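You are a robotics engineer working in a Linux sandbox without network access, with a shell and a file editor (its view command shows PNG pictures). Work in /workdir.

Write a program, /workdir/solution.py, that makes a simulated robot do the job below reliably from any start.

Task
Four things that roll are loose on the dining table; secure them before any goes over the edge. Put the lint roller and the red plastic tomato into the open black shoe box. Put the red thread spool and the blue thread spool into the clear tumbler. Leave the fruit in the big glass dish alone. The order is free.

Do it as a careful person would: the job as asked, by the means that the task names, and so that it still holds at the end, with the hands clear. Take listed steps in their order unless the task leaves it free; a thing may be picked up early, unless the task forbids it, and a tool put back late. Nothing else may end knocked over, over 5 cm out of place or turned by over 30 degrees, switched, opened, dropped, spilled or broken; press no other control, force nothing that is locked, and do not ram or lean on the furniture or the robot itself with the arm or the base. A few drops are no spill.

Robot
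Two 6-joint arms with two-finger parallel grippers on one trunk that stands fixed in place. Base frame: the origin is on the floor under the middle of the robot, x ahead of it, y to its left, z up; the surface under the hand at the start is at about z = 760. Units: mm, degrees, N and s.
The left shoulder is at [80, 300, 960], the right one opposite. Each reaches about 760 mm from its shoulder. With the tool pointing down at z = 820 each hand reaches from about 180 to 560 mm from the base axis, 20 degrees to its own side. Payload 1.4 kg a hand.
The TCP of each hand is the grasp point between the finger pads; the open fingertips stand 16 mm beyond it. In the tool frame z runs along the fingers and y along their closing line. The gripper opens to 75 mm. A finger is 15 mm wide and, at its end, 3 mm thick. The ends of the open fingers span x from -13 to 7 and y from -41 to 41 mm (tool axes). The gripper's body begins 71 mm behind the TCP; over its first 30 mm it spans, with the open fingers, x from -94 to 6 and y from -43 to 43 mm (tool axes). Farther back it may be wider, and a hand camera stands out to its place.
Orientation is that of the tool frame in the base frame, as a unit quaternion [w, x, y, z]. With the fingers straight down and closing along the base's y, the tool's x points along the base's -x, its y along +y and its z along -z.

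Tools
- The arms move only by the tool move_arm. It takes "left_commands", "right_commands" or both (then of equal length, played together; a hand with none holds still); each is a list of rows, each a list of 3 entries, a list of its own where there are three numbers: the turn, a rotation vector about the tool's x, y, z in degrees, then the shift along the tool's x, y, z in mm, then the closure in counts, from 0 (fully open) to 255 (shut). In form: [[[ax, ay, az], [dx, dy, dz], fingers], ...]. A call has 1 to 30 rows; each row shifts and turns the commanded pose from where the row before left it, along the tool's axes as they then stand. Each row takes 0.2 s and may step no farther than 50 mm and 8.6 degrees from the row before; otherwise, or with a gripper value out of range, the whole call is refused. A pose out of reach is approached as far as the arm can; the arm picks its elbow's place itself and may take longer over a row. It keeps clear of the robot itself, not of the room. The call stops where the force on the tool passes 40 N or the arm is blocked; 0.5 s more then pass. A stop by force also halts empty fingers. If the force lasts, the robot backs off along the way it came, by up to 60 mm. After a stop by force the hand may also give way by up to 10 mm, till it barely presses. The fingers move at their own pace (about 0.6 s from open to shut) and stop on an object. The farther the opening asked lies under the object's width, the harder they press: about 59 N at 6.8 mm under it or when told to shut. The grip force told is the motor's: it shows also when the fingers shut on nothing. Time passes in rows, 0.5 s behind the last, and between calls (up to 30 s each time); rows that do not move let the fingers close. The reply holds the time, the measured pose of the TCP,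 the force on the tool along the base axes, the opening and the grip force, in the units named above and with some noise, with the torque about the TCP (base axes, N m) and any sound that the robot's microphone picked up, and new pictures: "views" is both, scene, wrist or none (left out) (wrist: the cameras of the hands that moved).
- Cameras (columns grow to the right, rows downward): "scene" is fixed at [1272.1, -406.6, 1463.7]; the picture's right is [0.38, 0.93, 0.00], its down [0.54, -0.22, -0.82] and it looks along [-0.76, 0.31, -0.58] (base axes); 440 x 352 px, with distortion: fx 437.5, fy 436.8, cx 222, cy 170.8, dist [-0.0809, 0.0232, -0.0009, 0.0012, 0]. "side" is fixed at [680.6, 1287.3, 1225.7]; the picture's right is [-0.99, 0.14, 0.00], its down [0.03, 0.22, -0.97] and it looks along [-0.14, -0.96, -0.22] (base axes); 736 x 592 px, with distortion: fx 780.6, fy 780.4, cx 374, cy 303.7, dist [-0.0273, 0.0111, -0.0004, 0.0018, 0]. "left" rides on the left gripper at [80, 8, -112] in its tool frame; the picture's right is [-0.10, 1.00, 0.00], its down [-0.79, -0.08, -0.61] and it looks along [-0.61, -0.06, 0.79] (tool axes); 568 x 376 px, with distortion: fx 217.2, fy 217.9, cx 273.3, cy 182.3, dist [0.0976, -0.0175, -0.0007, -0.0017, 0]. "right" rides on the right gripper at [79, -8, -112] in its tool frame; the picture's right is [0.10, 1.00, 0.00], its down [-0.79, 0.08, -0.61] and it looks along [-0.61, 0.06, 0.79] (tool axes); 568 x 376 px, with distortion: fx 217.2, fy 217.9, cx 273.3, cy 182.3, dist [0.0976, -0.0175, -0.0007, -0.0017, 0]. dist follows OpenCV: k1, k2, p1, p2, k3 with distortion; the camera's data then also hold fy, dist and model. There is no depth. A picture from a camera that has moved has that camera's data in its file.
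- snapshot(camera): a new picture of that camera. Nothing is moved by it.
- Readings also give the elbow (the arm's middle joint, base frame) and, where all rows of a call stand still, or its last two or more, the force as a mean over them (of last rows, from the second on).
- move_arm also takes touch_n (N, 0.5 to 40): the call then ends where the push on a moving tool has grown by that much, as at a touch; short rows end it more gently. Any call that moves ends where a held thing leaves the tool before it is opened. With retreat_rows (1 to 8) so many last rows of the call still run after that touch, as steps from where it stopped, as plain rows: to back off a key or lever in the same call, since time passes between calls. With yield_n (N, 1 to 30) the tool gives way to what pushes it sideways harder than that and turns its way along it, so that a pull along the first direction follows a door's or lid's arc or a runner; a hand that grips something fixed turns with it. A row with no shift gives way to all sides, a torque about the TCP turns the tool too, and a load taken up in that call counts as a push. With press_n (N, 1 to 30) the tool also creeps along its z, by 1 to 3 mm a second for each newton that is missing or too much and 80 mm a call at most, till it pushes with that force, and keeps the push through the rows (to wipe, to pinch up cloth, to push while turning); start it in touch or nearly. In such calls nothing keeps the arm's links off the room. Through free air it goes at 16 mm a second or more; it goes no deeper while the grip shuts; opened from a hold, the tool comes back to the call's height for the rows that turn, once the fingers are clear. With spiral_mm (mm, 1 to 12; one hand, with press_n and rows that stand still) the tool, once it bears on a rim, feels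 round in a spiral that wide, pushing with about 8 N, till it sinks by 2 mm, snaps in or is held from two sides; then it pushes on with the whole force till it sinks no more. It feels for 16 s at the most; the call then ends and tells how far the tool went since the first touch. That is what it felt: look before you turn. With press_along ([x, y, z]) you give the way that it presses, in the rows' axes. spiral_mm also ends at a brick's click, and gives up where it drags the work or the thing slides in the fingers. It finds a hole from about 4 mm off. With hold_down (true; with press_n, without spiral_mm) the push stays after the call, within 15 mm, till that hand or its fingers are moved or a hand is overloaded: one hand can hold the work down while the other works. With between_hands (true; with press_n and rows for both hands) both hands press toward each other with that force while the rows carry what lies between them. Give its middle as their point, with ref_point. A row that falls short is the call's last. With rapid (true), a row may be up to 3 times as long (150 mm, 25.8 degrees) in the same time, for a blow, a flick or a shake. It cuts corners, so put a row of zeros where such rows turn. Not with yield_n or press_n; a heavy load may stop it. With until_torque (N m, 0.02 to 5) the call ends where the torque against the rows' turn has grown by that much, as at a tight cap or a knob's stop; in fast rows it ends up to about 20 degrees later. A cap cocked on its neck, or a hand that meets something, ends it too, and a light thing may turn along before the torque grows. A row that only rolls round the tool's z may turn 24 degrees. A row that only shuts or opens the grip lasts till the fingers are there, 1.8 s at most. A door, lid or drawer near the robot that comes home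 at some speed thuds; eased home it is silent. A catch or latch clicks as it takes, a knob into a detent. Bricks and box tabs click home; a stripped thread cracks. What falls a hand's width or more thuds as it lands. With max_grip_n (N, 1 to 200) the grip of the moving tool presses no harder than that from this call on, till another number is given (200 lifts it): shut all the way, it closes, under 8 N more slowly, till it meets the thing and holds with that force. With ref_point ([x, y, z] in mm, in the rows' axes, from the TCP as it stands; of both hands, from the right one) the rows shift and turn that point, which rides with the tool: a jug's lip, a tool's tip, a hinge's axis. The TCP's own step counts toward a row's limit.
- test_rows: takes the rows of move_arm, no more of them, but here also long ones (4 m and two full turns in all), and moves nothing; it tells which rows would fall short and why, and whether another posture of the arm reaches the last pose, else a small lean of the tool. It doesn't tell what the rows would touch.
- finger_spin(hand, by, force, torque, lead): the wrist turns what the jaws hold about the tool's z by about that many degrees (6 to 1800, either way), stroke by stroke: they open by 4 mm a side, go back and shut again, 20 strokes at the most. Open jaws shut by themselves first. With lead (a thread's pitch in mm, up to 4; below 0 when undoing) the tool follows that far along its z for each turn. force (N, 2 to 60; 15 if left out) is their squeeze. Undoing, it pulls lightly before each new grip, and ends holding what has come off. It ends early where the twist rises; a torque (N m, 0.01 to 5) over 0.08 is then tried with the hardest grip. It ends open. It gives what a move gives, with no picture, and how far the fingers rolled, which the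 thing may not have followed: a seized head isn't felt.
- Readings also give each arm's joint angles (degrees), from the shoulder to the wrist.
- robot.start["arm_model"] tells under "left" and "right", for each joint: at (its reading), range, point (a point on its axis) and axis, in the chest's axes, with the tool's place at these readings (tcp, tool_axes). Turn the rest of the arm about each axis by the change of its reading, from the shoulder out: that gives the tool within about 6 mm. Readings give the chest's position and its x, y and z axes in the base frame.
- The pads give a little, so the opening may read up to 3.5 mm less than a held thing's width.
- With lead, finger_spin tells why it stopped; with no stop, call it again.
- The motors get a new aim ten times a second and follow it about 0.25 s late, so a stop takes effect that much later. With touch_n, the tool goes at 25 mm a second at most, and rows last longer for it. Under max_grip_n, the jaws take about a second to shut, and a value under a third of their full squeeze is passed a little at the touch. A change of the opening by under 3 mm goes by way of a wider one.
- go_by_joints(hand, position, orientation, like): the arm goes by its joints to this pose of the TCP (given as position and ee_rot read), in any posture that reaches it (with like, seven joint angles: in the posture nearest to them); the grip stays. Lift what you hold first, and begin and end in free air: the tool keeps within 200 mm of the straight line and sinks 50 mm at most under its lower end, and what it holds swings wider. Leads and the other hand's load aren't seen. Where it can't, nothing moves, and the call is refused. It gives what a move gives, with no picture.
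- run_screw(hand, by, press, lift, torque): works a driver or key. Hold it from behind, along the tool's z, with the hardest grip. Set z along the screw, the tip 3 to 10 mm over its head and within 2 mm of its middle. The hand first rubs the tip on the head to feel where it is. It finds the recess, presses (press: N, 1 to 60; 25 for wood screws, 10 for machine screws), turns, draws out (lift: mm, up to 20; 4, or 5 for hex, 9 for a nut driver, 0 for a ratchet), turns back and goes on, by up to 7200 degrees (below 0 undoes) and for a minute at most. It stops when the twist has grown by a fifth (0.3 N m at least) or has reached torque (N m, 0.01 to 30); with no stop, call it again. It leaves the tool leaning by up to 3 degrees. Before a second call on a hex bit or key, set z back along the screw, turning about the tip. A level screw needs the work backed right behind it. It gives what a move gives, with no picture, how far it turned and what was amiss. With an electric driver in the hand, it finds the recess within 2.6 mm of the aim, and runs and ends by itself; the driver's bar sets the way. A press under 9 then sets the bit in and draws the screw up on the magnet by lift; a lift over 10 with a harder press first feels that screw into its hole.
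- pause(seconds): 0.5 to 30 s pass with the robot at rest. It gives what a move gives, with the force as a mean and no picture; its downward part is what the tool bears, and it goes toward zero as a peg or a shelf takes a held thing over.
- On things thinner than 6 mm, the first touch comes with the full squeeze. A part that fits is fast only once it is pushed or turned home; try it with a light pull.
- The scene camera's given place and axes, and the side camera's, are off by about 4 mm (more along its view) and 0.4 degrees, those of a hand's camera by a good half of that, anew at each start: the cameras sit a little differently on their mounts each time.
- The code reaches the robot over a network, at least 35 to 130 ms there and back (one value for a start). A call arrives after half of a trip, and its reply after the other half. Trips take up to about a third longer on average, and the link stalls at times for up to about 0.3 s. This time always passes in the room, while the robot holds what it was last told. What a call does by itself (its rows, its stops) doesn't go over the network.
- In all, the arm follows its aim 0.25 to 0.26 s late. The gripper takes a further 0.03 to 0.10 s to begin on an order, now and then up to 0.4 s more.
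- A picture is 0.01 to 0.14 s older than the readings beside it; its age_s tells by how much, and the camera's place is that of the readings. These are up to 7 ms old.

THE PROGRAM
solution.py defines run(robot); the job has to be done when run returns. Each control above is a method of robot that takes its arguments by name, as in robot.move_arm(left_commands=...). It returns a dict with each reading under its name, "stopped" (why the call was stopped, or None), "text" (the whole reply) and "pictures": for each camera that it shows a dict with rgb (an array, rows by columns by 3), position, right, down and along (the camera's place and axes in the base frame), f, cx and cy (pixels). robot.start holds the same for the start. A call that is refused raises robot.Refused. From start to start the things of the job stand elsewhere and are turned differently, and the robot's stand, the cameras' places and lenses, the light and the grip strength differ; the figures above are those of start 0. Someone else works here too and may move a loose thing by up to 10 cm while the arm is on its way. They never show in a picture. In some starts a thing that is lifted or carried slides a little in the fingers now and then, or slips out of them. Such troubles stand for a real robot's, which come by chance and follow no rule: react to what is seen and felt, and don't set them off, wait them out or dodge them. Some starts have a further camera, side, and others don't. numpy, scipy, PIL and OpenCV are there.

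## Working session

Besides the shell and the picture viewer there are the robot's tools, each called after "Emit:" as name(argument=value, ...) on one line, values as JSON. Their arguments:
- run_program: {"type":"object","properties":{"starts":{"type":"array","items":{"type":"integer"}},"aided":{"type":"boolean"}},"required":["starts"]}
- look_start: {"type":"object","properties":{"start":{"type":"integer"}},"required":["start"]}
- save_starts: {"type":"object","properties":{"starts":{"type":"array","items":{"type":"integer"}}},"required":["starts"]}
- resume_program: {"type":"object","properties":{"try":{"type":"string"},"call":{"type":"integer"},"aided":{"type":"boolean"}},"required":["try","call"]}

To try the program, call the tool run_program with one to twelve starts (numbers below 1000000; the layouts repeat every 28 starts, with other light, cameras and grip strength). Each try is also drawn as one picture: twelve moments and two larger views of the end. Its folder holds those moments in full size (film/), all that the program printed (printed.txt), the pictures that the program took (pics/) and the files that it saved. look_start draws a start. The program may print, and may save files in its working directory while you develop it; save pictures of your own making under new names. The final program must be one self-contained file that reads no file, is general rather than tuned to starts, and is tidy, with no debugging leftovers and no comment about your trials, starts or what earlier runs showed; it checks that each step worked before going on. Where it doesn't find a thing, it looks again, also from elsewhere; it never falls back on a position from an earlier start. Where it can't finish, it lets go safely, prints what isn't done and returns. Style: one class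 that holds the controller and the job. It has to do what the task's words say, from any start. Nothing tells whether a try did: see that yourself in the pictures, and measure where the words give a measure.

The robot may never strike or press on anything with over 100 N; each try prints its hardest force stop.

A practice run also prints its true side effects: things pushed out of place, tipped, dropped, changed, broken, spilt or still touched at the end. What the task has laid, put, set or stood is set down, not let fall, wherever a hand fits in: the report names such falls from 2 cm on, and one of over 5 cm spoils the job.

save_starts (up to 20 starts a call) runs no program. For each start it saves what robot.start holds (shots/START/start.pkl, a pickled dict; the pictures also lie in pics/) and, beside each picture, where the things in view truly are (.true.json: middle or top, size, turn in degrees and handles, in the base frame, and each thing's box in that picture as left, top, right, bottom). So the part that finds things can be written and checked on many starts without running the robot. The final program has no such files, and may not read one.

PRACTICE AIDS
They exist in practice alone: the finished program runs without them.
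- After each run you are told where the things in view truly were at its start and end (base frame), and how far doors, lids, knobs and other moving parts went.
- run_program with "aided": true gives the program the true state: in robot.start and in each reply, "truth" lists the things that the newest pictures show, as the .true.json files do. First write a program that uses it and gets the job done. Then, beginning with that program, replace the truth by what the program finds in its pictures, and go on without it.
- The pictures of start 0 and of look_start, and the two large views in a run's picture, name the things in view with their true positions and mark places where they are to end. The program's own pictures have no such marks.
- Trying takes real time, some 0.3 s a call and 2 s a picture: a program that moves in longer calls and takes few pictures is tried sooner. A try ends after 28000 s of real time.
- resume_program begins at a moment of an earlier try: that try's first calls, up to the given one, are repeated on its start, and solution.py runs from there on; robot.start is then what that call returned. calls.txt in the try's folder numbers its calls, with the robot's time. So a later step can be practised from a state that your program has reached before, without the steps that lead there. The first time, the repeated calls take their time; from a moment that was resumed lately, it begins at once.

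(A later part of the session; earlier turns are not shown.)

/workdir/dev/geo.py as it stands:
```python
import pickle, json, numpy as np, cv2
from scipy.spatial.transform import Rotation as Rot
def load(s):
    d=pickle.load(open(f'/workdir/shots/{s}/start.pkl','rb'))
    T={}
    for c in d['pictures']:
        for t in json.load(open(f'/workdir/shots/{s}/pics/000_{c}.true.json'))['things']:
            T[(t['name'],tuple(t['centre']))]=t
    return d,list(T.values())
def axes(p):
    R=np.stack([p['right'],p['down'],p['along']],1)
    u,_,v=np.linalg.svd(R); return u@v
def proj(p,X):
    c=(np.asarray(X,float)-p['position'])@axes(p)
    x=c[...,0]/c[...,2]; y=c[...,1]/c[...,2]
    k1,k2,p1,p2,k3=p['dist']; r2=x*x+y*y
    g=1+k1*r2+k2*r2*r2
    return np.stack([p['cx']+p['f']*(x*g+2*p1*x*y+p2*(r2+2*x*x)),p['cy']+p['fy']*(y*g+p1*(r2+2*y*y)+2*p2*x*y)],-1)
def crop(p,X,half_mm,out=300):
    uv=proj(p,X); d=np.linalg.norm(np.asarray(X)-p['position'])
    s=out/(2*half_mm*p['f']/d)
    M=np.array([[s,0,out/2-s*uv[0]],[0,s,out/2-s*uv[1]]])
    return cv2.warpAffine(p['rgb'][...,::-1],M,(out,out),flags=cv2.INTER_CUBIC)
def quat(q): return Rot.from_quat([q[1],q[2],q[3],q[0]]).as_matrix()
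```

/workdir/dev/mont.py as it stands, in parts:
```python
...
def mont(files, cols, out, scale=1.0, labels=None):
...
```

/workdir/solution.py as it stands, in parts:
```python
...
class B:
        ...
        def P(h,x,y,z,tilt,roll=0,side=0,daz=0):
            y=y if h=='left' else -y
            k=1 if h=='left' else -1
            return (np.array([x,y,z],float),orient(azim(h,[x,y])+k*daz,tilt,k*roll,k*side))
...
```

View /workdir/dev/m1.png

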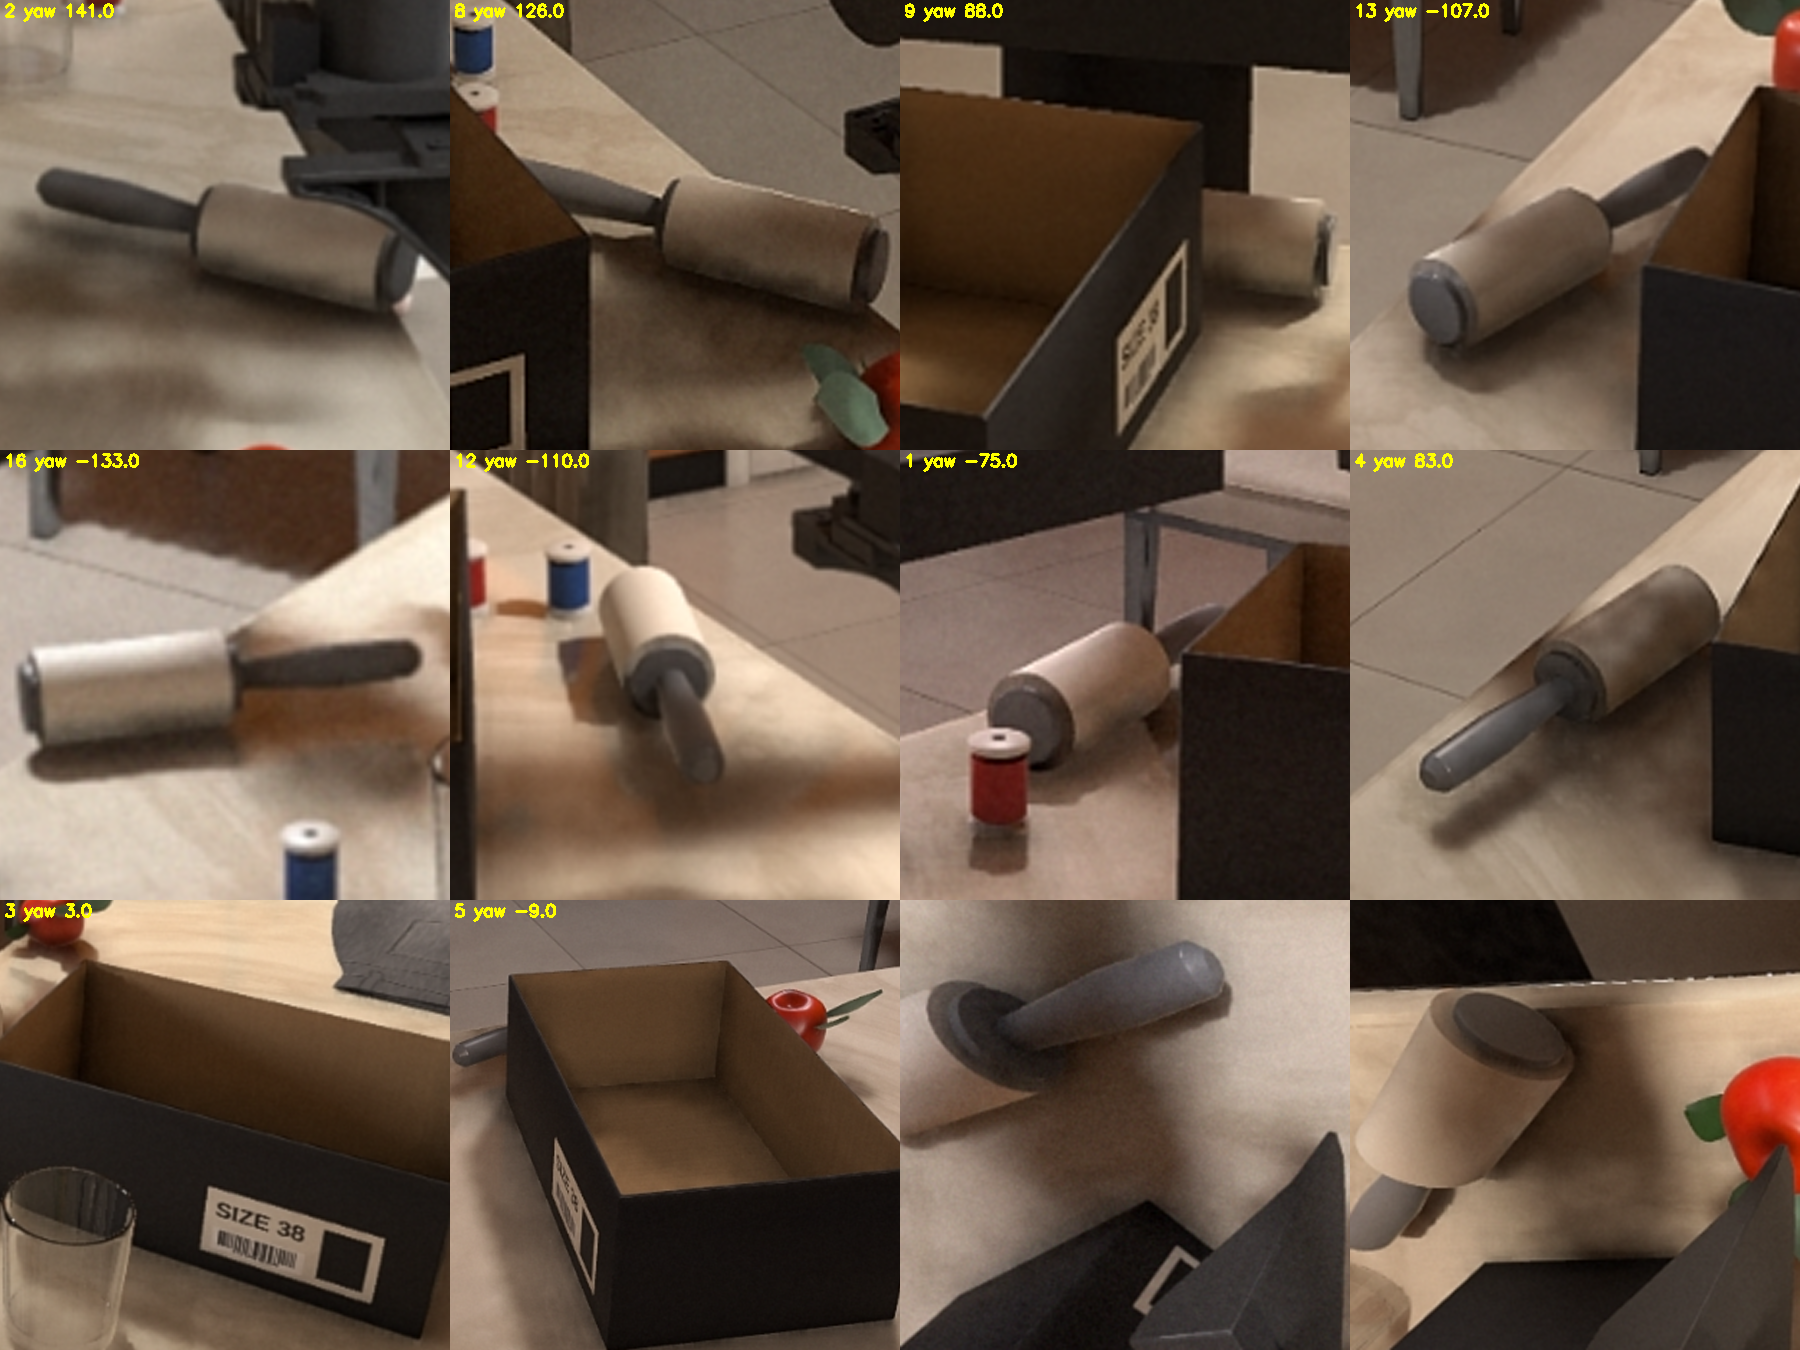

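```bash
cd /workdir; ls runs/003_start0/pics | tail -20; cat > dev/t1.py <<'E'
import sys; sys.path.insert(0,'dev')
from geo import *; from mont import mont
ims=[]
for n in ['018','023']:
    im=cv2.imread(f'runs/003_start0/pics/{n}_right.png')
    im=(255*(im/255.)**0.6).astype(np.uint8)
    x0,y0=40,130
    im=cv2.resize(im[y0:376,x0:480],None,fx=3.6,fy=3.6,interpolation=cv2.INTER_CUBIC)
    for x in range(40,480,20):
        X=int((x-x0+.5)*3.6); cv2.line(im,(X,0),(X,8),(255,0,0),1); cv2.putText(im,str(x),(X-12,20),0,0.4,(255,0,0),1)
        for y in range(140,376,20): cv2.circle(im,(X,int((y-y0+.5)*3.6)),1,(0,0,255),-1)
    for y in range(140,376,20): cv2.putText(im,str(y),(2,int((y-y0+.5)*3.6)+4),0,0.4,(255,0,0),1)
    ims.append(im)
mont(ims,1,'dev/m1.png',1)
E
python3 dev/t1.py
```

```text
017_right.json
017_right.png
018_left.json
018_left.png
018_right.json
018_right.png
021_left.json
021_left.png
021_right.json
021_right.png
022_left.json
022_left.png
022_right.json
022_right.png
024_left.json
024_left.png
024_right.json
024_right.png
025_scene.json
025_scene.png[ WARN:0@0.195] global loadsave.cpp:275 findDecoder imread_('runs/003_start0/pics/023_right.png'): can't open/read file: check file path/integrity
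Traceback (most recent call last):
  File "/workdir/dev/t1.py", line 6, in <module>
    im=(255*(im/255.)**0.6).astype(np.uint8)
             ~~^~~~~
TypeError: unsupported operand type(s) for /: 'NoneType' and 'float'
```

View /workdir/dev/m1.png

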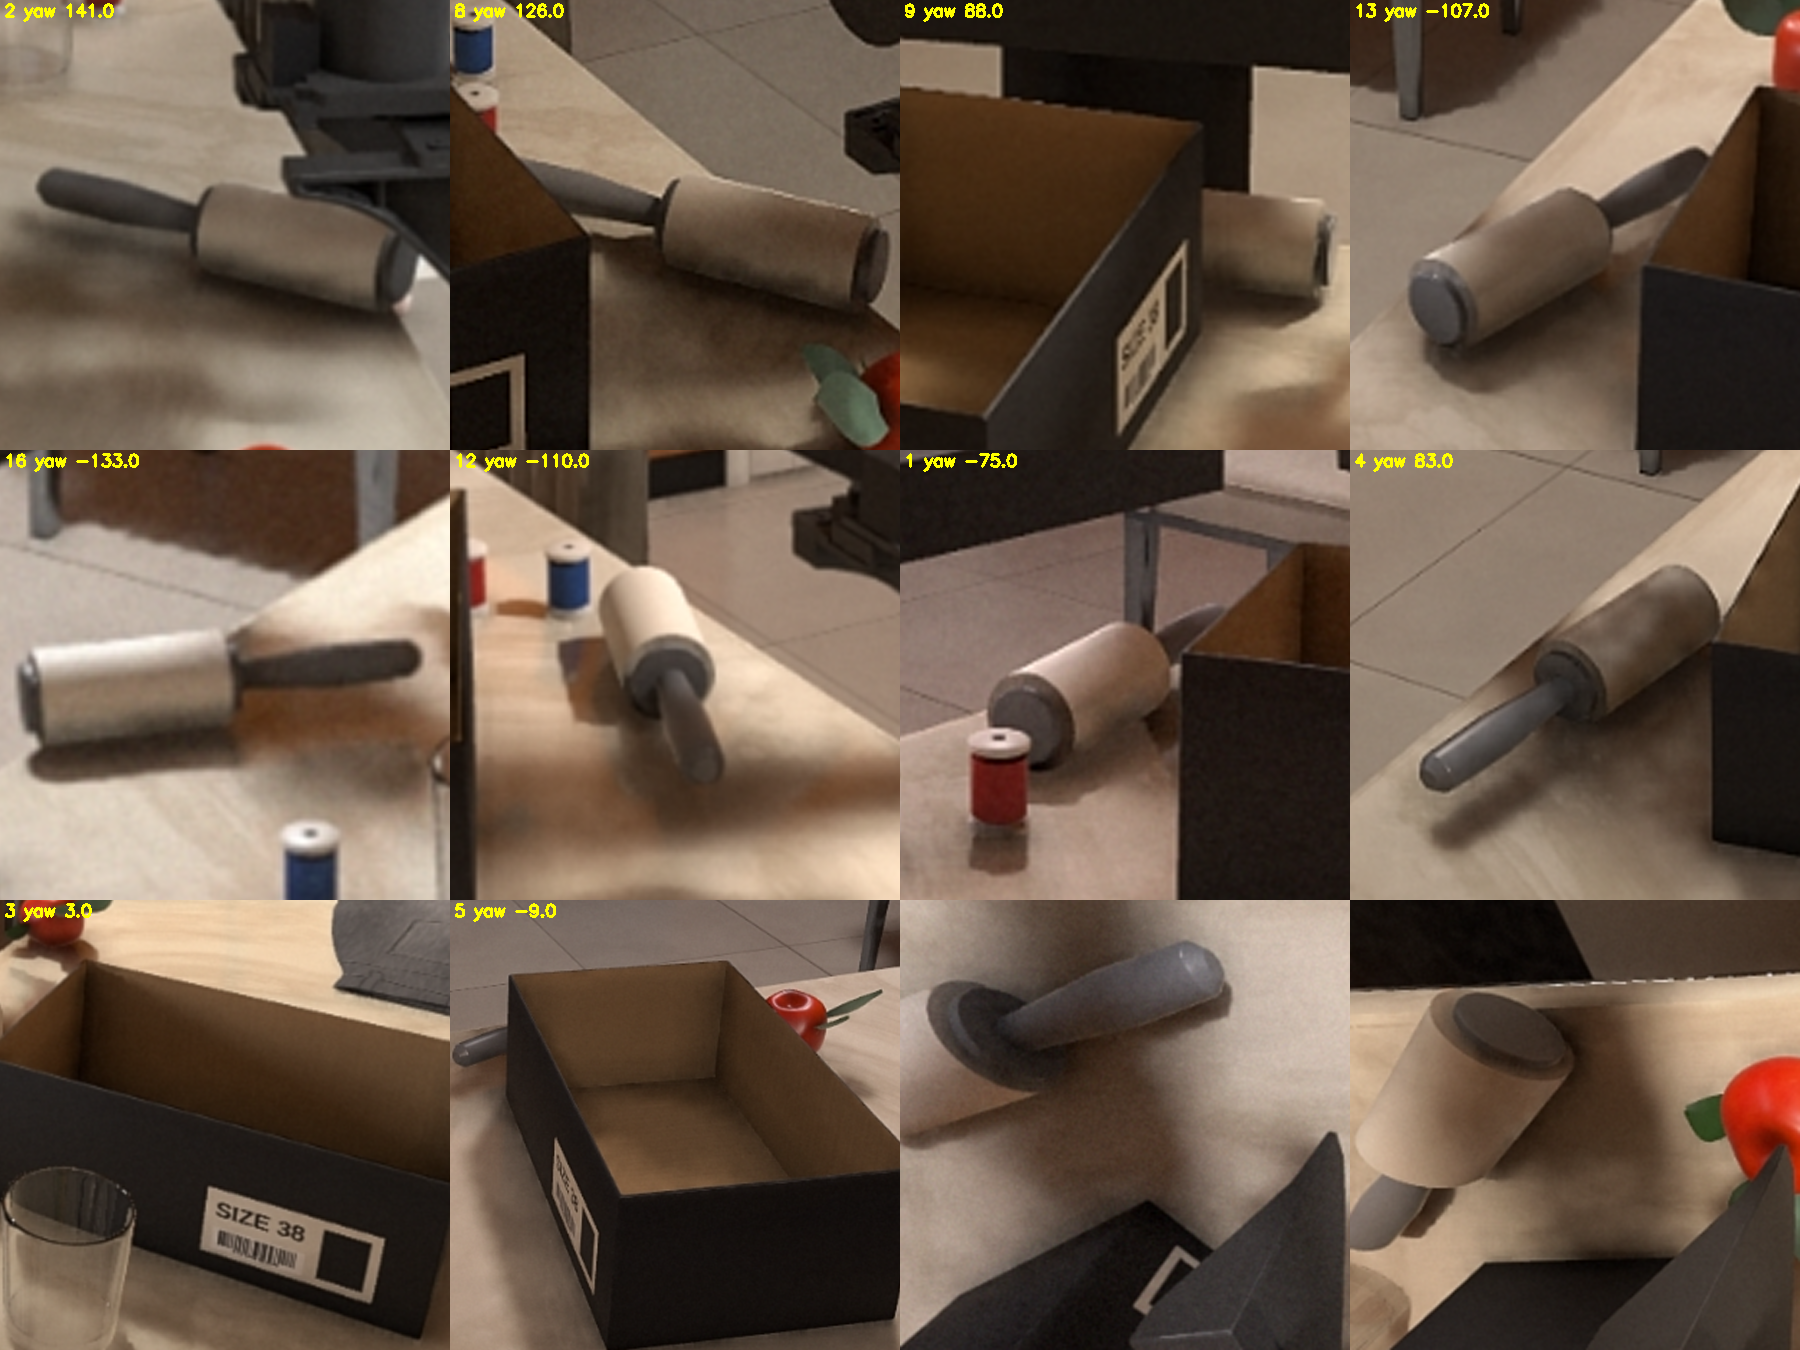

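```bash
cd /workdir; sed -i "s/'023'/'022'/" dev/t1.py; python3 dev/t1.py
```

```text
(no output)
```

View /workdir/dev/m1.png

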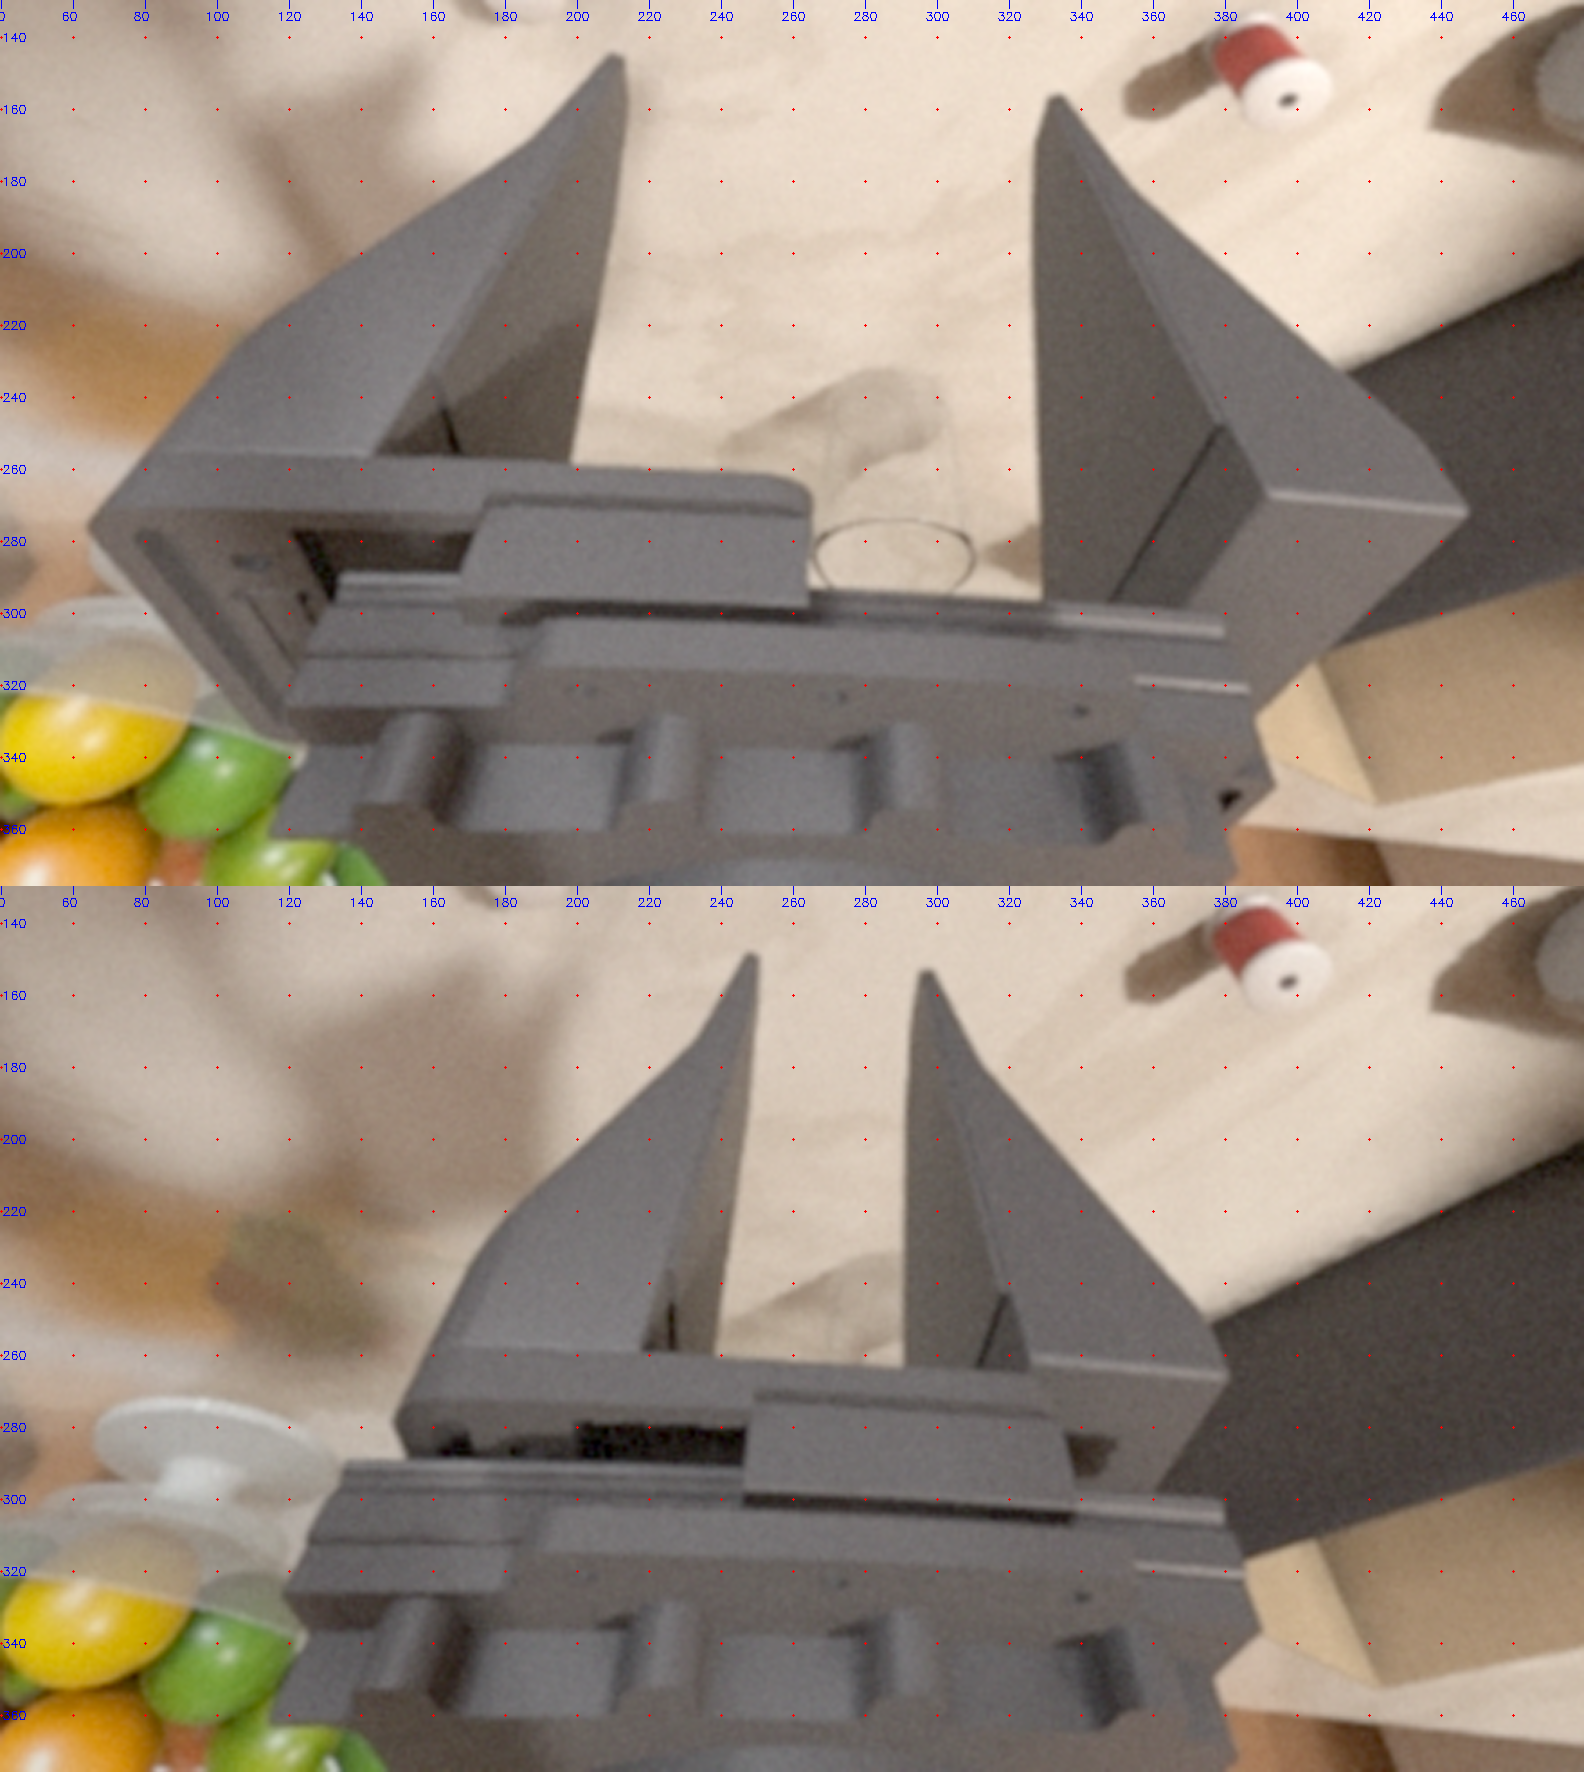

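```bash
cd /workdir; cat > dev/t2.py <<'E'
import sys; sys.path.insert(0,'dev')
from geo import *
log=pickle.load(open('runs/003_start0/log.pkl','rb'))
o=[l[1] for l in log if l[0]=='p12'][0]
p=o['pictures']['right']; R=quat(o['right_ee_rot']); t=np.array(o['right_position'])
print('cam in tool',R.T@(p['position']-t), (R.T@axes(p)).T.round(4))
for h in ('left','right'):
    A=[];P=[]
    for l in log:
        oo=l[1]
        if h in oo.get('pictures',{}) and h+'_position' in oo:
            pp=oo['pictures'][h]; RR=quat(oo[h+'_ee_rot']); P.append(RR.T@(pp['position']-oo[h+'_position'])); A.append(RR.T@axes(pp))
    print(h,np.mean(P,0).round(2),np.std(P,0).round(2),np.mean(A,0).T.round(4))
K=np.array([[p['f'],0,p['cx']],[0,p['fy'],p['cy']],[0,0,1]])
C=R.T@(p['position']-t); A=R.T@axes(p)
def ray(uv):
    n=cv2.undistortPoints(np.array([[uv]],float),K,p['dist'])[0,0]; d=A@[n[0],n[1],1]; return d/np.linalg.norm(d)
def tri(a,b,sg):
    M=np.zeros((3,3));v=np.zeros(3)
    for uv,w in ((a,75),(b,27.9)):
        d=ray(uv); Q=np.eye(3)-np.outer(d,d); M+=Q; v+=Q@(C-[0,sg*w/2,0])
    return np.linalg.solve(M,v).round(1)
for nm,a,b,sg in [('tipL',(211,145),(248.5,148.5),-1),('tipR',(333.5,156),(297,153),1),('kneeL',(187,169),(233,173),-1),('kneeR',(355,183),(312,179),1),('kn2L',(108,224),(178,225),-1),('kn2R',(433,249),(372,245),1),('cornerL',(64.5,275),(149,279),-1),('cornerR',(447.5,272),(380.5,266.5),1),('innerR',(392,267),(326,261.5),1),('innerL',(142,256),(218,258.5),-1),('rack',(264.5,266),(337,272),-1),('rack2',(264,298),(338,302),-1)]:
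    print(nm,tri(a,b,sg))
for uv in [(213.5,158),(212,180),(208,210),(203,240),(198,258)]:
    d=ray(uv); print('L inner',(C+d*(-37.5-C[1])/d[1]).round(1))
for uv in [(330,160),(327,172),(326.5,200),(327,230),(328,260),(329,295)]:
    d=ray(uv); print('R inner',(C+d*(37.5-C[1])/d[1]).round(1))
E
python3 dev/t2.py
```

```text
cam in tool [  78.73698309   -8.43591332 -112.69823805] [[ 9.880e-02  9.951e-01  4.000e-04]
 [-7.861e-01  7.830e-02 -6.131e-01]
 [-6.102e-01  6.030e-02  7.900e-01]]
left [  78.88    7.15 -112.94] [0.34 0.31 0.29] [[-9.600e-02  9.954e-01  7.000e-04]
 [-7.863e-01 -7.540e-02 -6.133e-01]
 [-6.104e-01 -5.950e-02  7.899e-01]]
right [  78.77   -8.3  -112.71] [0.42 0.23 0.31] [[ 0.0988  0.9951  0.0011]
 [-0.7863  0.0787 -0.6129]
 [-0.61    0.0597  0.7902]]
tipL [ 8.5 -3.6 11.6]
tipR [10.3 -0.5  8.2]
kneeL [  9.5  -9.3 -17.7]
kneeR [ 10.2   5.4 -18.6]
kn2L [ 11.3 -23.9 -56.8]
kn2R [ 10.7  23.1 -59. ]
cornerL [  7.9 -26.5 -74.7]
cornerR [ 10.3  22.8 -67.9]
innerR [ 10.6   3.2 -68. ]
innerL [ 12.2  -6.4 -70.1]
rack [ 14.4  32.6 -73.6]
rack2 [  7.6  33.2 -79.8]
L inner [  5.9 -37.5   0.8]
L inner [ -4.9 -37.5  -7. ]
L inner [-16.4 -37.5 -20.9]
L inner [-25.6 -37.5 -35. ]
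L inner [-27.1 -37.5 -45.2]
R inner [ 4.1 37.5 13.4]
R inner [-4.9 37.5 12.1]
R inner [-17.8  37.5  -2.7]
R inner [-29.4  37.5 -18.8]
R inner [-39.5  37.5 -33.8]
R inner [-50.6  37.5 -49.3]
```

```bash
cd /workdir; cat > dev/fit0.py <<'E'
import sys; sys.path.insert(0,'/workdir/dev')
from geo import *
from scipy import ndimage as ndi
def rv(v): return Rot.from_rotvec(v,degrees=True).as_matrix()
def unit(v): return v/np.linalg.norm(v,axis=-1,keepdims=True)
STEP,DARK,RED,BLUE,RIDGE=range(5)
def feats(rgb):
    f=rgb.astype(np.float32)
    s=f.sum(2)+30
    lum=np.log(f.mean(2)+12)
    red=(f[...,0]-1.5*f[...,1])/s*3
    blue=(f[...,2]-f[...,0])/s*3
    return np.stack([lum,red,blue],-1)
def revolve(eye,profile,n=6):
    P=[];T=[];O=[]
    rho=np.hypot(eye[0],eye[1]); f0=np.arctan2(eye[1],eye[0])
    for (s0,r0),(s1,r1) in zip(profile[:-1],profile[1:]):
        k=max(1,int(round((s1-s0)/n)))
        u=(np.arange(k)+.5)/k; s=s0+u*(s1-s0); r=r0+u*(r1-r0); sl=(r1-r0)/(s1-s0)
        c=(r+sl*(eye[2]-s))/rho; ok=np.abs(c)<1
        for sg in (1,-1):
            f=f0+sg*np.arccos(c[ok]); e=np.stack([np.cos(f),np.sin(f),0*f],1)
            P.append(e*r[ok,None]+np.outer(s[ok],[0,0,1])); T.append(e*sl+[0,0,1]); O.append(e-[0,0,sl])
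    return np.vstack(P),np.vstack(T),np.vstack(O)
def ring(r,z,n):
    f=np.arange(n)*2*np.pi/n; e=np.stack([np.cos(f),np.sin(f),0*f],1)
    return e*r+[0,0,z],np.cross([0,0,1],e),e
def line(a,b,o,step=10):
    a=np.array(a,float);b=np.array(b,float);k=int(np.linalg.norm(b-a)/step)
    return a+np.outer((np.arange(k)+.5)/k,b-a),np.tile(unit(b-a),(k,1)),np.tile(o,(k,1))
def outline(name,eye):
    parts=[]
    if name=='box':
        a,b,h=155.5,95.5,116
        C=np.array([[a,b,0],[-a,b,0],[-a,-b,0],[a,-b,0]]);N=np.array([[0,1,0],[-1,0,0],[0,-1,0],[1,0,0.]]);up=np.array([0,0,h])
        front=[(eye-C[i])@N[i]>0 for i in range(4)]
        for i in range(4):
            j=(i+1)%4
            if front[i]:
                parts.append((*line(C[i]+up-N[i]*1.5,C[j]+up-N[i]*1.5,[0,0,1]),DARK)); parts.append((*line(C[i],C[j],[0,0,-1]),DARK))
            else: parts.append((*line(C[i]+up,C[j]+up,[0,0,1]),DARK))
            if front[i]!=front[j]: parts.append((*line(C[j],C[j]+up,N[i]+N[j]),DARK))
    elif name=='tumbler': parts.append((*ring(38.2,91.5,48),RIDGE))
    elif name in('red','blue'):
        k=RED if name=='red' else BLUE
        parts.append((*revolve(eye,[(7,12.8),(33,12.8)],3),k))
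        P,T,O=ring(12.8,4,24); m=((eye-P)*O).sum(1)>0; parts.append((P[m],T[m],np.tile([0,0,-1.],(m.sum(),1)),k))
        P,T,O=ring(14,39.5,24); m=((eye-P)*O).sum(1)>0; parts.append((P[m],T[m],np.tile([0,0,1.],(m.sum(),1)),k))
    elif name=='roller':
        parts.append((*revolve(eye,[(-103,10.5),(-60,11),(-10,8)],6),DARK))
        parts.append((*revolve(eye,[(5,25),(97,25)],8),STEP))
        for z,sg in((101,1),(1,-1)):
            P,T,O=ring(25,z,24)
            if sg*(eye[2]-z)>0: m=((eye-P)*O).sum(1)>0; parts.append((P[m],T[m],O[m],DARK))
    return [np.vstack([p[i] for p in parts]) for i in range(3)]+[np.concatenate([np.full(len(p[0]),p[3]) for p in parts])]
def things(T):
    out=[];sp=[t for t in T if t['name']=='thread spool']
    for t in T:
        c=np.array(t['centre'],float)
        if t['name']=='shoe box': out.append(('box',rv([0,0,t['yaw']]),c*[1,1,0]+[0,0,760]))
        if t['name']=='tumbler': out.append(('tumbler',np.eye(3),c*[1,1,0]+[0,0,760]))
        if t['name']=='lint roller': out.append(('roller',rv([0,0,t['yaw']])@rv([0,90,0]),c))
    for t,n in zip(sp,('red','blue')): out.append((n,np.eye(3),np.array(t['centre'])*[1,1,0]+[0,0,760]))
    return out
def pj(p,R,t,X):
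    c=(X-t)@R; z=np.maximum(c[...,2],1e-3)
    x=c[...,0]/z; y=c[...,1]/z
    k1,k2,p1,p2,k3=p['dist']; r2=x*x+y*y; rr=np.minimum(r2,3)
    g=1+k1*rr+k2*rr*rr
    return np.stack([p['cx']+p['f']*(x*g+2*p1*x*y+p2*(rr+2*x*x*rr/np.maximum(r2,1e-9))),p['cy']+p['fy']*(y*g+p1*(rr+2*y*y*rr/np.maximum(r2,1e-9))+2*p2*x*y)],-1)
def gmask(p,Rt,tt,w):
    m=np.ones(p['rgb'].shape[:2],np.uint8); R=axes(p)
    def fill(X):
        uv=pj(p,R,p['position'],np.array(X,float)@Rt.T+tt); cv2.fillConvexPoly(m,cv2.convexHull(uv.astype(np.int32)),0)
    for sg in (1,-1):
        fill([[x,sg*(w/2+y),z] for x,y,z in [(9,0,16),(9,3,16),(-5,0,14),(-18,0,-3),(9,24,-58),(10,26,-72),(-60,0,-60),(-60,0,-75),(-10,26,-75)]])
    fill([[x,y,z] for x in(-90,-5) for y in(-48,48) for z in(-68,-110)])
    fill([[x,y,z] for x in(-10,12) for y in(-w/2-25,-w/2+38) for z in(-68,-80)]) ; fill([[x,-y,z] for x in(-10,12) for y in(-w/2-25,-w/2+38) for z in(-68,-80)])
    return cv2.erode(m,np.ones((11,11),np.uint8))
def model(p,R,t,th,mask):
    out=[]
    box=[x for x in th if x[0]=='box']
    for k,(n,Ro,to) in enumerate(th):
        P,T,O,K=outline(n,(t-to)@Ro); X=P@Ro.T+to
        uv=pj(p,R,t,X); tg=unit(pj(p,R,t,X+T@Ro.T*.1)-uv+1e-9); nr=np.stack([-tg[:,1],tg[:,0]],1)
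        nr*=np.sign(((pj(p,R,t,X+O@Ro.T*.1)-uv)*nr).sum(1))[:,None]
        H,W=mask.shape; ok=(uv[:,0]>3)&(uv[:,0]<W-4)&(uv[:,1]>3)&(uv[:,1]<H-4)&((X-t)@R[:,2]>20)
        ok[ok]&=mask[uv[ok,1].astype(int),uv[ok,0].astype(int)]>0
        if n!='box' and box:
            S=(X[:,None]+unit(t-X)[:,None]*np.arange(5,300,8)[:,None]-box[0][2])@box[0][1]
            ok&=~((np.abs(S[...,0])<158)&(np.abs(S[...,1])<98)&(S[...,2]<118)).any(1)
        out.append((X[ok],uv[ok],nr[ok],K[ok],np.full(ok.sum(),k)))
    return [np.concatenate(a) for a in zip(*out)]
def resp(F,uv,nr,K,rng,st=0.5):
    d=np.arange(-rng-2,rng+2.01,st); S=(uv[:,None]+nr[:,None]*d[:,None]).astype(np.float32)
    V=cv2.remap(F,S[...,0],S[...,1],cv2.INTER_LINEAR,borderMode=cv2.BORDER_REPLICATE)
    k=int(2/st); h=k//2; n=V.shape[1]
    g=V[:,k+h:n-k+h]-V[:,k-h:n-k-h]
    rid=np.minimum(V[:,2*k:,0],V[:,:-2*k,0])-V[:,k:-k,0]
    r=np.select([K[:,None]==DARK,K[:,None]==STEP,K[:,None]==RED,K[:,None]==BLUE],[g[...,0],np.abs(g[...,0]),-g[...,1]*1.5,-g[...,2]*1.5],rid*1.5)
    return d[k:-k],r
def match(F,uv,nr,K,rng):
    d,r=resp(F,uv,nr,K,rng)
    i=np.clip(np.argmax(r*np.exp(-.5*(d/rng)**2),1),1,len(d)-2); a=np.arange(len(i))
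    l,c,h=r[a,i-1],r[a,i],r[a,i+1]
    off=d[i]+.5*np.clip(.5*(l-h)/np.minimum(l-2*c+h,-1e-6),-1,1)
    return off,c
def fitview(p,th,Rt=None,tt=None,w=75,x0=None,prior=(8,4),coarse=True):
    F=cv2.GaussianBlur(feats(p['rgb']),(0,0),.6); R0=axes(p); t0=p['position']
    mask=gmask(p,Rt,tt,w) if Rt is not None else np.ones(F.shape[:2],np.uint8)
    piv=tt if tt is not None else t0
    def pose(x): E=rv(x[3:]); return E@R0,piv+x[:3]+E@(t0-piv)
    x=np.zeros(6) if x0 is None else x0.copy()
    if coarse:
      for span,stp in((6,1.),(1,.33)):
        X,uv,nr,K,I=model(p,*pose(x),th,mask)
        if len(X)<10: return None
        rng=60; d,r=resp(F,uv,nr,K,rng,1.); r=np.clip(r,0,.25); r=ndi.maximum_filter1d(r,5 if stp==1 else 3,axis=1)
        J=np.stack([((pj(p,*pose(x+e*.01),X)-uv)*nr).sum(1)*100 for e in np.eye(6)],1)
        g=np.arange(-span,span+.01,stp); G=np.stack(np.meshgrid(g,g,g),-1).reshape(-1,3)
        idx=np.clip(np.round(G@J[:,3:].T).astype(int)+rng,0,2*rng)
        wt=1/np.sqrt(np.bincount(I)[I]); sc=(r[np.arange(len(X)),idx]*wt).sum(1)
        x[3:]+=G[np.argmax(sc)]
    L=np.diag([prior[0]**-2.]*3+[prior[1]**-2.]*3)
    for rng in (6,5,4,3,2.5,2,2):
        X,uv,nr,K,I=model(p,*pose(x),th,mask)
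        if len(X)<10: return None
        off,c=match(F,uv,nr,K,rng)
        J=np.stack([((pj(p,*pose(x+e*.01),X)-uv)*nr).sum(1)*100 for e in np.eye(6)],1)
        dx=np.zeros(6)
        for it in range(4):
            res=off-J@dx; W=np.clip((c-.03)/.12,0,1)/(1+(res/(rng*.3))**2)**2/np.sqrt(np.bincount(I)[I])*3
            Hs=J.T@(J*W[:,None])+L; dx=np.linalg.solve(Hs,J.T@(W*off)-L@x)
        x+=dx
    return dict(x=x,C=np.linalg.inv(Hs),uv=uv,nr=nr,off=res,c=c,I=I,K=K,mask=mask,pose=pose(x),X=X)
def draw(p,f,sc=2):
    im=cv2.resize(p['rgb'][...,::-1].copy(),None,fx=sc,fy=sc,interpolation=cv2.INTER_CUBIC)
    if f:
        for c in cv2.findContours(f['mask'],cv2.RETR_LIST,cv2.CHAIN_APPROX_SIMPLE)[0]: cv2.polylines(im,[(c*sc).astype(np.int32)],True,(255,128,0))
        for u,o,c in zip(f['uv'],f['off'],f['c']):
            cv2.circle(im,tuple(((u+.5)*sc*16-8).astype(int)),20,(0,255,0) if abs(o)<1 and c>.05 else (0,0,255),-1,cv2.LINE_AA,4)
    return im
if __name__=='__main__':
    from mont import mont
    np.set_printoptions(suppress=True,linewidth=200,precision=1)
    log=pickle.load(open(sys.argv[1]+'/log.pkl','rb')); th=things(log[0][1]['truth'])
    for h in ('left','right'):
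        ims=[]
        for tag,o,_ in log:
            if h in o.get('pictures',{}) and h+'_position' in o and tag[0]!='g':
                p=o['pictures'][h]; f=fitview(p,th,quat(o[h+'_ee_rot']),np.array(o[h+'_position']),o[h+'_gripper_width'])
                if f: print(h,tag,np.array(o[h+'_joint angles']),f['x'],np.sqrt(np.diag(f['C'])),len(f['uv']),round(np.mean((abs(f['off'])<1)&(f['c']>.05)),2))
                ims.append(draw(p,f,1))
        mont(ims[:12],3,f'dev/m_{h}.png')
E
python3 dev/fit0.py runs/003_start12; python3 dev/fit0.py runs/003_start0
```

```text
left start [ 0.4 26.7  0.  93.2 60.2 89.6 -0.2] [-0.2 -2.2 -2.2 -0.4 -1.2 -3. ] [4.1 3.2 2.8 0.6 0.4 0.7] 74 0.78
left p0 [ 0.2 25.6  0.  79.1 76.2 89.7 -0.2] [ 2.7 -2.  -3.  -0.6 -1.1 -3.4] [3.  2.1 2.4 0.5 0.5 0.4] 116 0.84
left p1 [13.3 19.5  0.  73.1 78.5 89.9  0.1] [-2.3 -4.3  2.   0.3 -0.9 -2.4] [2.3 1.6 2.  0.3 0.4 0.2] 307 0.65
left p2 [14.2 16.1  0.  83.3 56.2 89.8  0. ] [-2.3 -2.4  1.1  0.9 -1.1 -2.4] [1.7 1.2 1.4 0.2 0.3 0.2] 260 0.7
left p3 [12.4 36.7  0.  59.9 63.2 89.9  0. ] [-2.7 -4.7  0.4  0.7 -1.3 -2.6] [2.2 1.6 1.9 0.5 0.3 0.4] 135 0.86
left p4 [ 15.8  35.5   0.   64.3  61.2  91.2 -36.2] [-0.   0.4 -2.8 -0.3 -0.8 -2.8] [1.7 1.4 1.6 0.3 0.4 0.2] 209 0.64
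left p5 [ 8.9 35.4  0.  64.5 61.  89.1 36.2] [-2.7 -3.4 -1.1  0.9 -1.1 -2.5] [2.8 2.8 1.9 0.7 0.4 0.8] 74 0.92
left p6 [10.  40.7  0.  59.3 39.8 90.1  0.1] [-1.8 -1.9  0.3  1.5 -2.  -1.7] [4.8 1.6 5.9 0.6 1.  0.4] 62 0.84
left p7 [ 6.3 48.7  0.  54.3 22.4 89.8  0. ] [-1.5 -3.9  2.2  2.5 -0.7 -1.5] [7.  4.1 5.8 0.8 1.9 0.8] 37 1.0
left p8 [ 0.2 29.4  0.  77.2 38.8 90.2  0. ] [-2.9 -2.9  1.4  1.5 -1.1 -2.2] [1.8 1.3 1.6 0.3 0.3 0.4] 78 0.95
left p9 [  9.2   9.1   0.  109.7  29.9 114.7   8.2] [-2.9 -0.2  1.2  1.1  0.3 -3. ] [4.8 4.1 2.2 0.6 0.5 1.2] 43 0.91
left p10 [-8.3 19.7  0.  92.  51.2 67.8 -8.2] [-3.6 -3.1 -0.   1.2 -2.4 -2.2] [1.4 1.1 1.5 0.2 0.3 0.2] 240 0.76
left p11 [ 22.6  21.9   0.   86.5  70.7  89.8 -63.3] [-4.6  2.7 -0.8 -0.9 -1.5 -4.4] [1.5 1.7 2.  0.3 0.3 0.3] 143 0.51
left p12 [ 0.2 24.7  0.  83.2 71.8 90.1 -0.4] [ 1.4 -1.4 -2.6 -0.5 -0.9 -3.6] [2.8 1.9 2.2 0.5 0.5 0.4] 109 0.85
right start [ 0.3 26.8  0.  93.2 59.7 90.4 -0.3] [0.5 1.8 0.1 1.4 2.  2.6] [0.9 0.5 0.9 0.2 0.2 0.1] 206 0.55
right p0 [ 0.3 25.7  0.  78.9 76.3 90.4 -0.2] [ 2.8  1.6 -1.1  1.7  2.1  2.5] [1.2 0.7 1.1 0.2 0.3 0.1] 288 0.6
right p1 [13.2 19.   0.  73.7 78.1 90.   0. ] [-1.1  1.1  0.2 -0.2  2.5  2.2] [1.8 2.2 1.3 0.6 0.4 0.2] 263 0.7
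right p2 [14.  15.9  0.  83.5 56.2 89.9  0. ] [ 1.9 -3.4 -3.8 -0.3  3.4  2.2] [1.3 0.9 0.9 0.3 0.4 0.2] 273 0.6
right p3 [12.6 36.3  0.  60.3 62.6 90.1  0. ] [ 0.7 -1.8 -4.7  0.1  3.1  2.3] [1.1 0.6 1.  0.2 0.3 0.2] 191 0.54
right p4 [ 15.9  35.2   0.   65.   60.7  91.2 -36.2] [-0.8 -3.5 -4.2 -0.5  2.6  2.1] [0.8 0.4 0.9 0.2 0.2 0.1] 227 0.59
right p5 [ 8.9 35.6  0.  64.4 61.1 89.2 35.9] [ 0.3 -1.5 -4.3  0.5  2.9  2.8] [0.9 0.9 0.5 0.4 0.5 0.2] 115 0.82
right p6 [10.1 41.   0.  58.7 39.8 90.5  0.5] [-2.2 -4.2 -5.4 -1.8  1.9  2.6] [6.1 1.4 3.5 0.5 0.7 0.7] 68 0.72
right p7 [ 6.4 48.2  0.  55.  21.5 90.2 -0.1] [-4.5  1.9 -3.  -1.4  2.1  3.3] [5.6 7.6 7.  3.4 3.6 2.2] 35 0.77
right p8 [ 0.2 29.5  0.  76.9 38.9 90.1 -0.1] [-4.8  0.7 -4.  -0.9  1.9  2.6] [1.7 1.  1.7 0.5 0.6 0.3] 90 0.78
right p9 [  9.6   8.9   0.  110.   30.1 115.    8.4] [ 0.9 -2.5 -7.3 -0.5  4.2  4.6] [1.4 0.9 0.9 0.3 0.3 0.5] 132 0.58
right p10 [-8.4 19.4  0.  92.3 51.1 67.8 -8.6] [ 0.9  3.2 -2.   1.2  1.7  2.4] [1.2 0.7 1.  0.3 0.4 0.1] 276 0.47
right p11 [ 22.7  22.2   0.   86.5  70.7  89.7 -63.3] [-1.6 -3.   0.3 -0.3  2.5  1.3] [1.  0.6 1.  0.3 0.3 0.1] 205 0.58
right p12 [ 0.3 24.7  0.  83.2 72.1 90.2 -0.2] [ 1.8  1.3 -0.5  1.6  2.2  2.8] [1.2 0.7 1.  0.2 0.3 0.1] 282 0.57
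left start [-0.3 26.7  0.  93.1 59.9 90.3 -0.3] [-2.6 -1.7  0.9 -0.4  1.6  4.5] [2.7 1.8 2.2 0.5 0.6 0.4] 105 0.72
left p0 [-0.2 26.1  0.  78.7 76.3 90.3 -0.3] [-3.6 -0.2  1.3 -0.1  1.2  4.7] [1.6 2.1 2.2 0.5 0.5 0.2] 135 0.83
left p1 [13.1 19.1  0.  73.4 78.2 89.8  0. ] [-2.1  2.6  0.2 -0.6  2.3  4. ] [2.1 1.4 1.5 0.2 0.4 0.2] 184 0.82
left p2 [14.2 16.   0.  83.4 56.2 90.   0. ] [-4.6  2.5 -1.3 -1.2  2.3  4. ] [1.1 1.  1.2 0.2 0.2 0.2] 261 0.75
left p3 [12.3 35.9  0.  61.1 62.3 89.8 -0.1] [-5.  -0.2 -0.9 -1.   2.1  4. ] [0.9 0.7 1.3 0.1 0.4 0.1] 196 0.79
left p4 [ 15.9  35.5   0.   64.3  61.3  91.1 -36.1] [-3.8  2.8 -1.2 -0.3  2.1  3.8] [1.1 0.7 1.2 0.2 0.4 0.1] 204 0.51
left p5 [ 8.9 35.4  0.  64.6 61.  89.2 36.3] [-3.5  0.  -1.5 -0.9  1.9  4. ] [0.7 1.1 1.  0.4 0.3 0.1] 108 0.94
left p6 [10.  41.6  0.  57.9 40.1 90.4  0.2] [-4.7  3.  -4.3 -2.3  2.2  3.5] [1.9 1.3 1.3 0.6 0.5 0.3] 77 0.96
left p7 [ 6.5 48.4  0.  55.  21.6 90.2  0. ] [-1.9 -2.1 -2.4 -2.2  3.1  2.7] [6.8 4.8 7.1 1.  1.4 0.5] 43 0.91
left p8 [ 0.1 29.   0.  77.9 38.1 90.1  0. ] [-4.6 -0.4 -3.7 -2.6  1.7  3.3] [2.3 1.  2.1 0.5 0.4 0.3] 77 0.94
left p9 [  9.2   8.8   0.  109.8  30.4 114.6   8.1] [-1.9  2.8 -3.4 -2.2  0.6  2.8] [3.5 4.4 1.6 0.6 0.5 1.1] 53 0.83
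left p10 [-8.4 19.5  0.  92.2 51.  67.5 -8.5] [-5.1 -1.1  1.6 -1.8  3.   3.8] [1.2 0.8 1.2 0.2 0.2 0.2] 262 0.73
left p11 [ 22.8  22.5   0.   86.2  71.   89.6 -63.2] [-4.7  5.9 -1.3  0.2  1.7  4.4] [1.9 2.2 1.3 0.4 0.5 0.4] 91 0.84
left p12 [ 0.2 25.   0.  82.8 72.  90.  -0.4] [-4.5 -1.5  2.  -0.4  1.5  4.3] [1.6 2.  2.2 0.4 0.4 0.3] 121 0.76
right start [-0.2 26.8  0.  93.3 59.8 90.3 -0.3] [ 2.8  2.8 -1.8 -1.9 -0.1 -2.2] [0.8 1.3 1.1 0.3 0.3 0.2] 120 0.52
right p0 [ 0.  25.3  0.  79.2 76.2 90.1 -0.2] [ 4.8  1.8 -3.2 -1.7 -0.3 -2. ] [1.1 1.5 1.3 0.3 0.2 0.2] 173 0.57
right p1 [13.  19.1  0.  73.  78.7 90.   0. ] [ 4.9  5.5 -2.1 -1.4  0.3 -2.1] [1.3 2.5 1.2 0.4 0.3 0.2] 251 0.6
right p2 [14.  16.3  0.  82.6 57.  89.7  0. ] [ 3.9  4.6 -1.2 -1.1  0.2 -2.7] [1.2 1.6 1.4 0.4 0.3 0.2] 238 0.71
right p3 [12.4 36.4  0.  60.5 62.6 90.2  0. ] [ 4.6  3.7 -2.3 -0.5  0.3 -1.9] [1.7 1.2 1.1 0.2 0.4 0.3] 156 0.76
right p4 [ 15.6  35.5   0.   64.3  61.2  91.  -36.4] [ 2.5  4.5 -3.5 -0.9  0.5 -2.5] [1.1 0.8 0.7 0.2 0.3 0.1] 200 0.74
right p5 [ 8.9 35.5  0.  64.2 61.2 89.3 36.3] [ 5.  -1.6 -3.3 -0.4  0.5 -1.5] [1.  1.2 0.6 0.2 0.3 0.2] 144 0.74
right p6 [10.1 41.4  0.  58.3 40.5 90.6  0.5] [ 6.8  2.1 -2.5  0.5  0.7 -2.8] [1.5 1.2 1.1 0.2 0.4 0.4] 117 0.76
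right p7 [ 6.4 48.7  0.  54.4 22.2 90.2  0.1] [ 2.7  4.2  0.1  1.3  1.2 -1.9] [4.1 1.5 1.6 0.5 0.7 0.5] 64 0.81
right p8 [ 0.2 29.4  0.  76.9 38.6 90.1  0.2] [-2.6  1.6  1.5 -0.2  0.1 -2.6] [3.4 1.8 2.3 0.3 0.4 0.5] 128 0.66
right p9 [  9.5   9.1   0.  109.7  30.  114.9   8.5] [ 3.7  3.6  1.9 -0.2 -0.1 -2.8] [6.3 4.8 3.2 0.4 0.7 0.9] 68 0.62
right p10 [-8.4 19.6  0.  92.  51.2 67.8 -8.3] [ 5.3  3.2 -2.8 -0.4  1.1 -1.9] [0.8 0.7 0.9 0.2 0.2 0.1] 266 0.66
right p11 [ 22.8  22.3   0.   86.5  70.5  89.9 -63.4] [-3.   0.7 -0.5 -1.3 -0.4 -2.1] [1.7 2.2 2.4 0.6 0.4 0.3] 107 0.7
right p12 [ 0.2 24.7  0.  83.3 71.8 90.1 -0.4] [ 3.5  3.6 -2.6 -1.6 -0.2 -1.8] [1.1 1.5 1.2 0.3 0.3 0.2] 167 0.56
```

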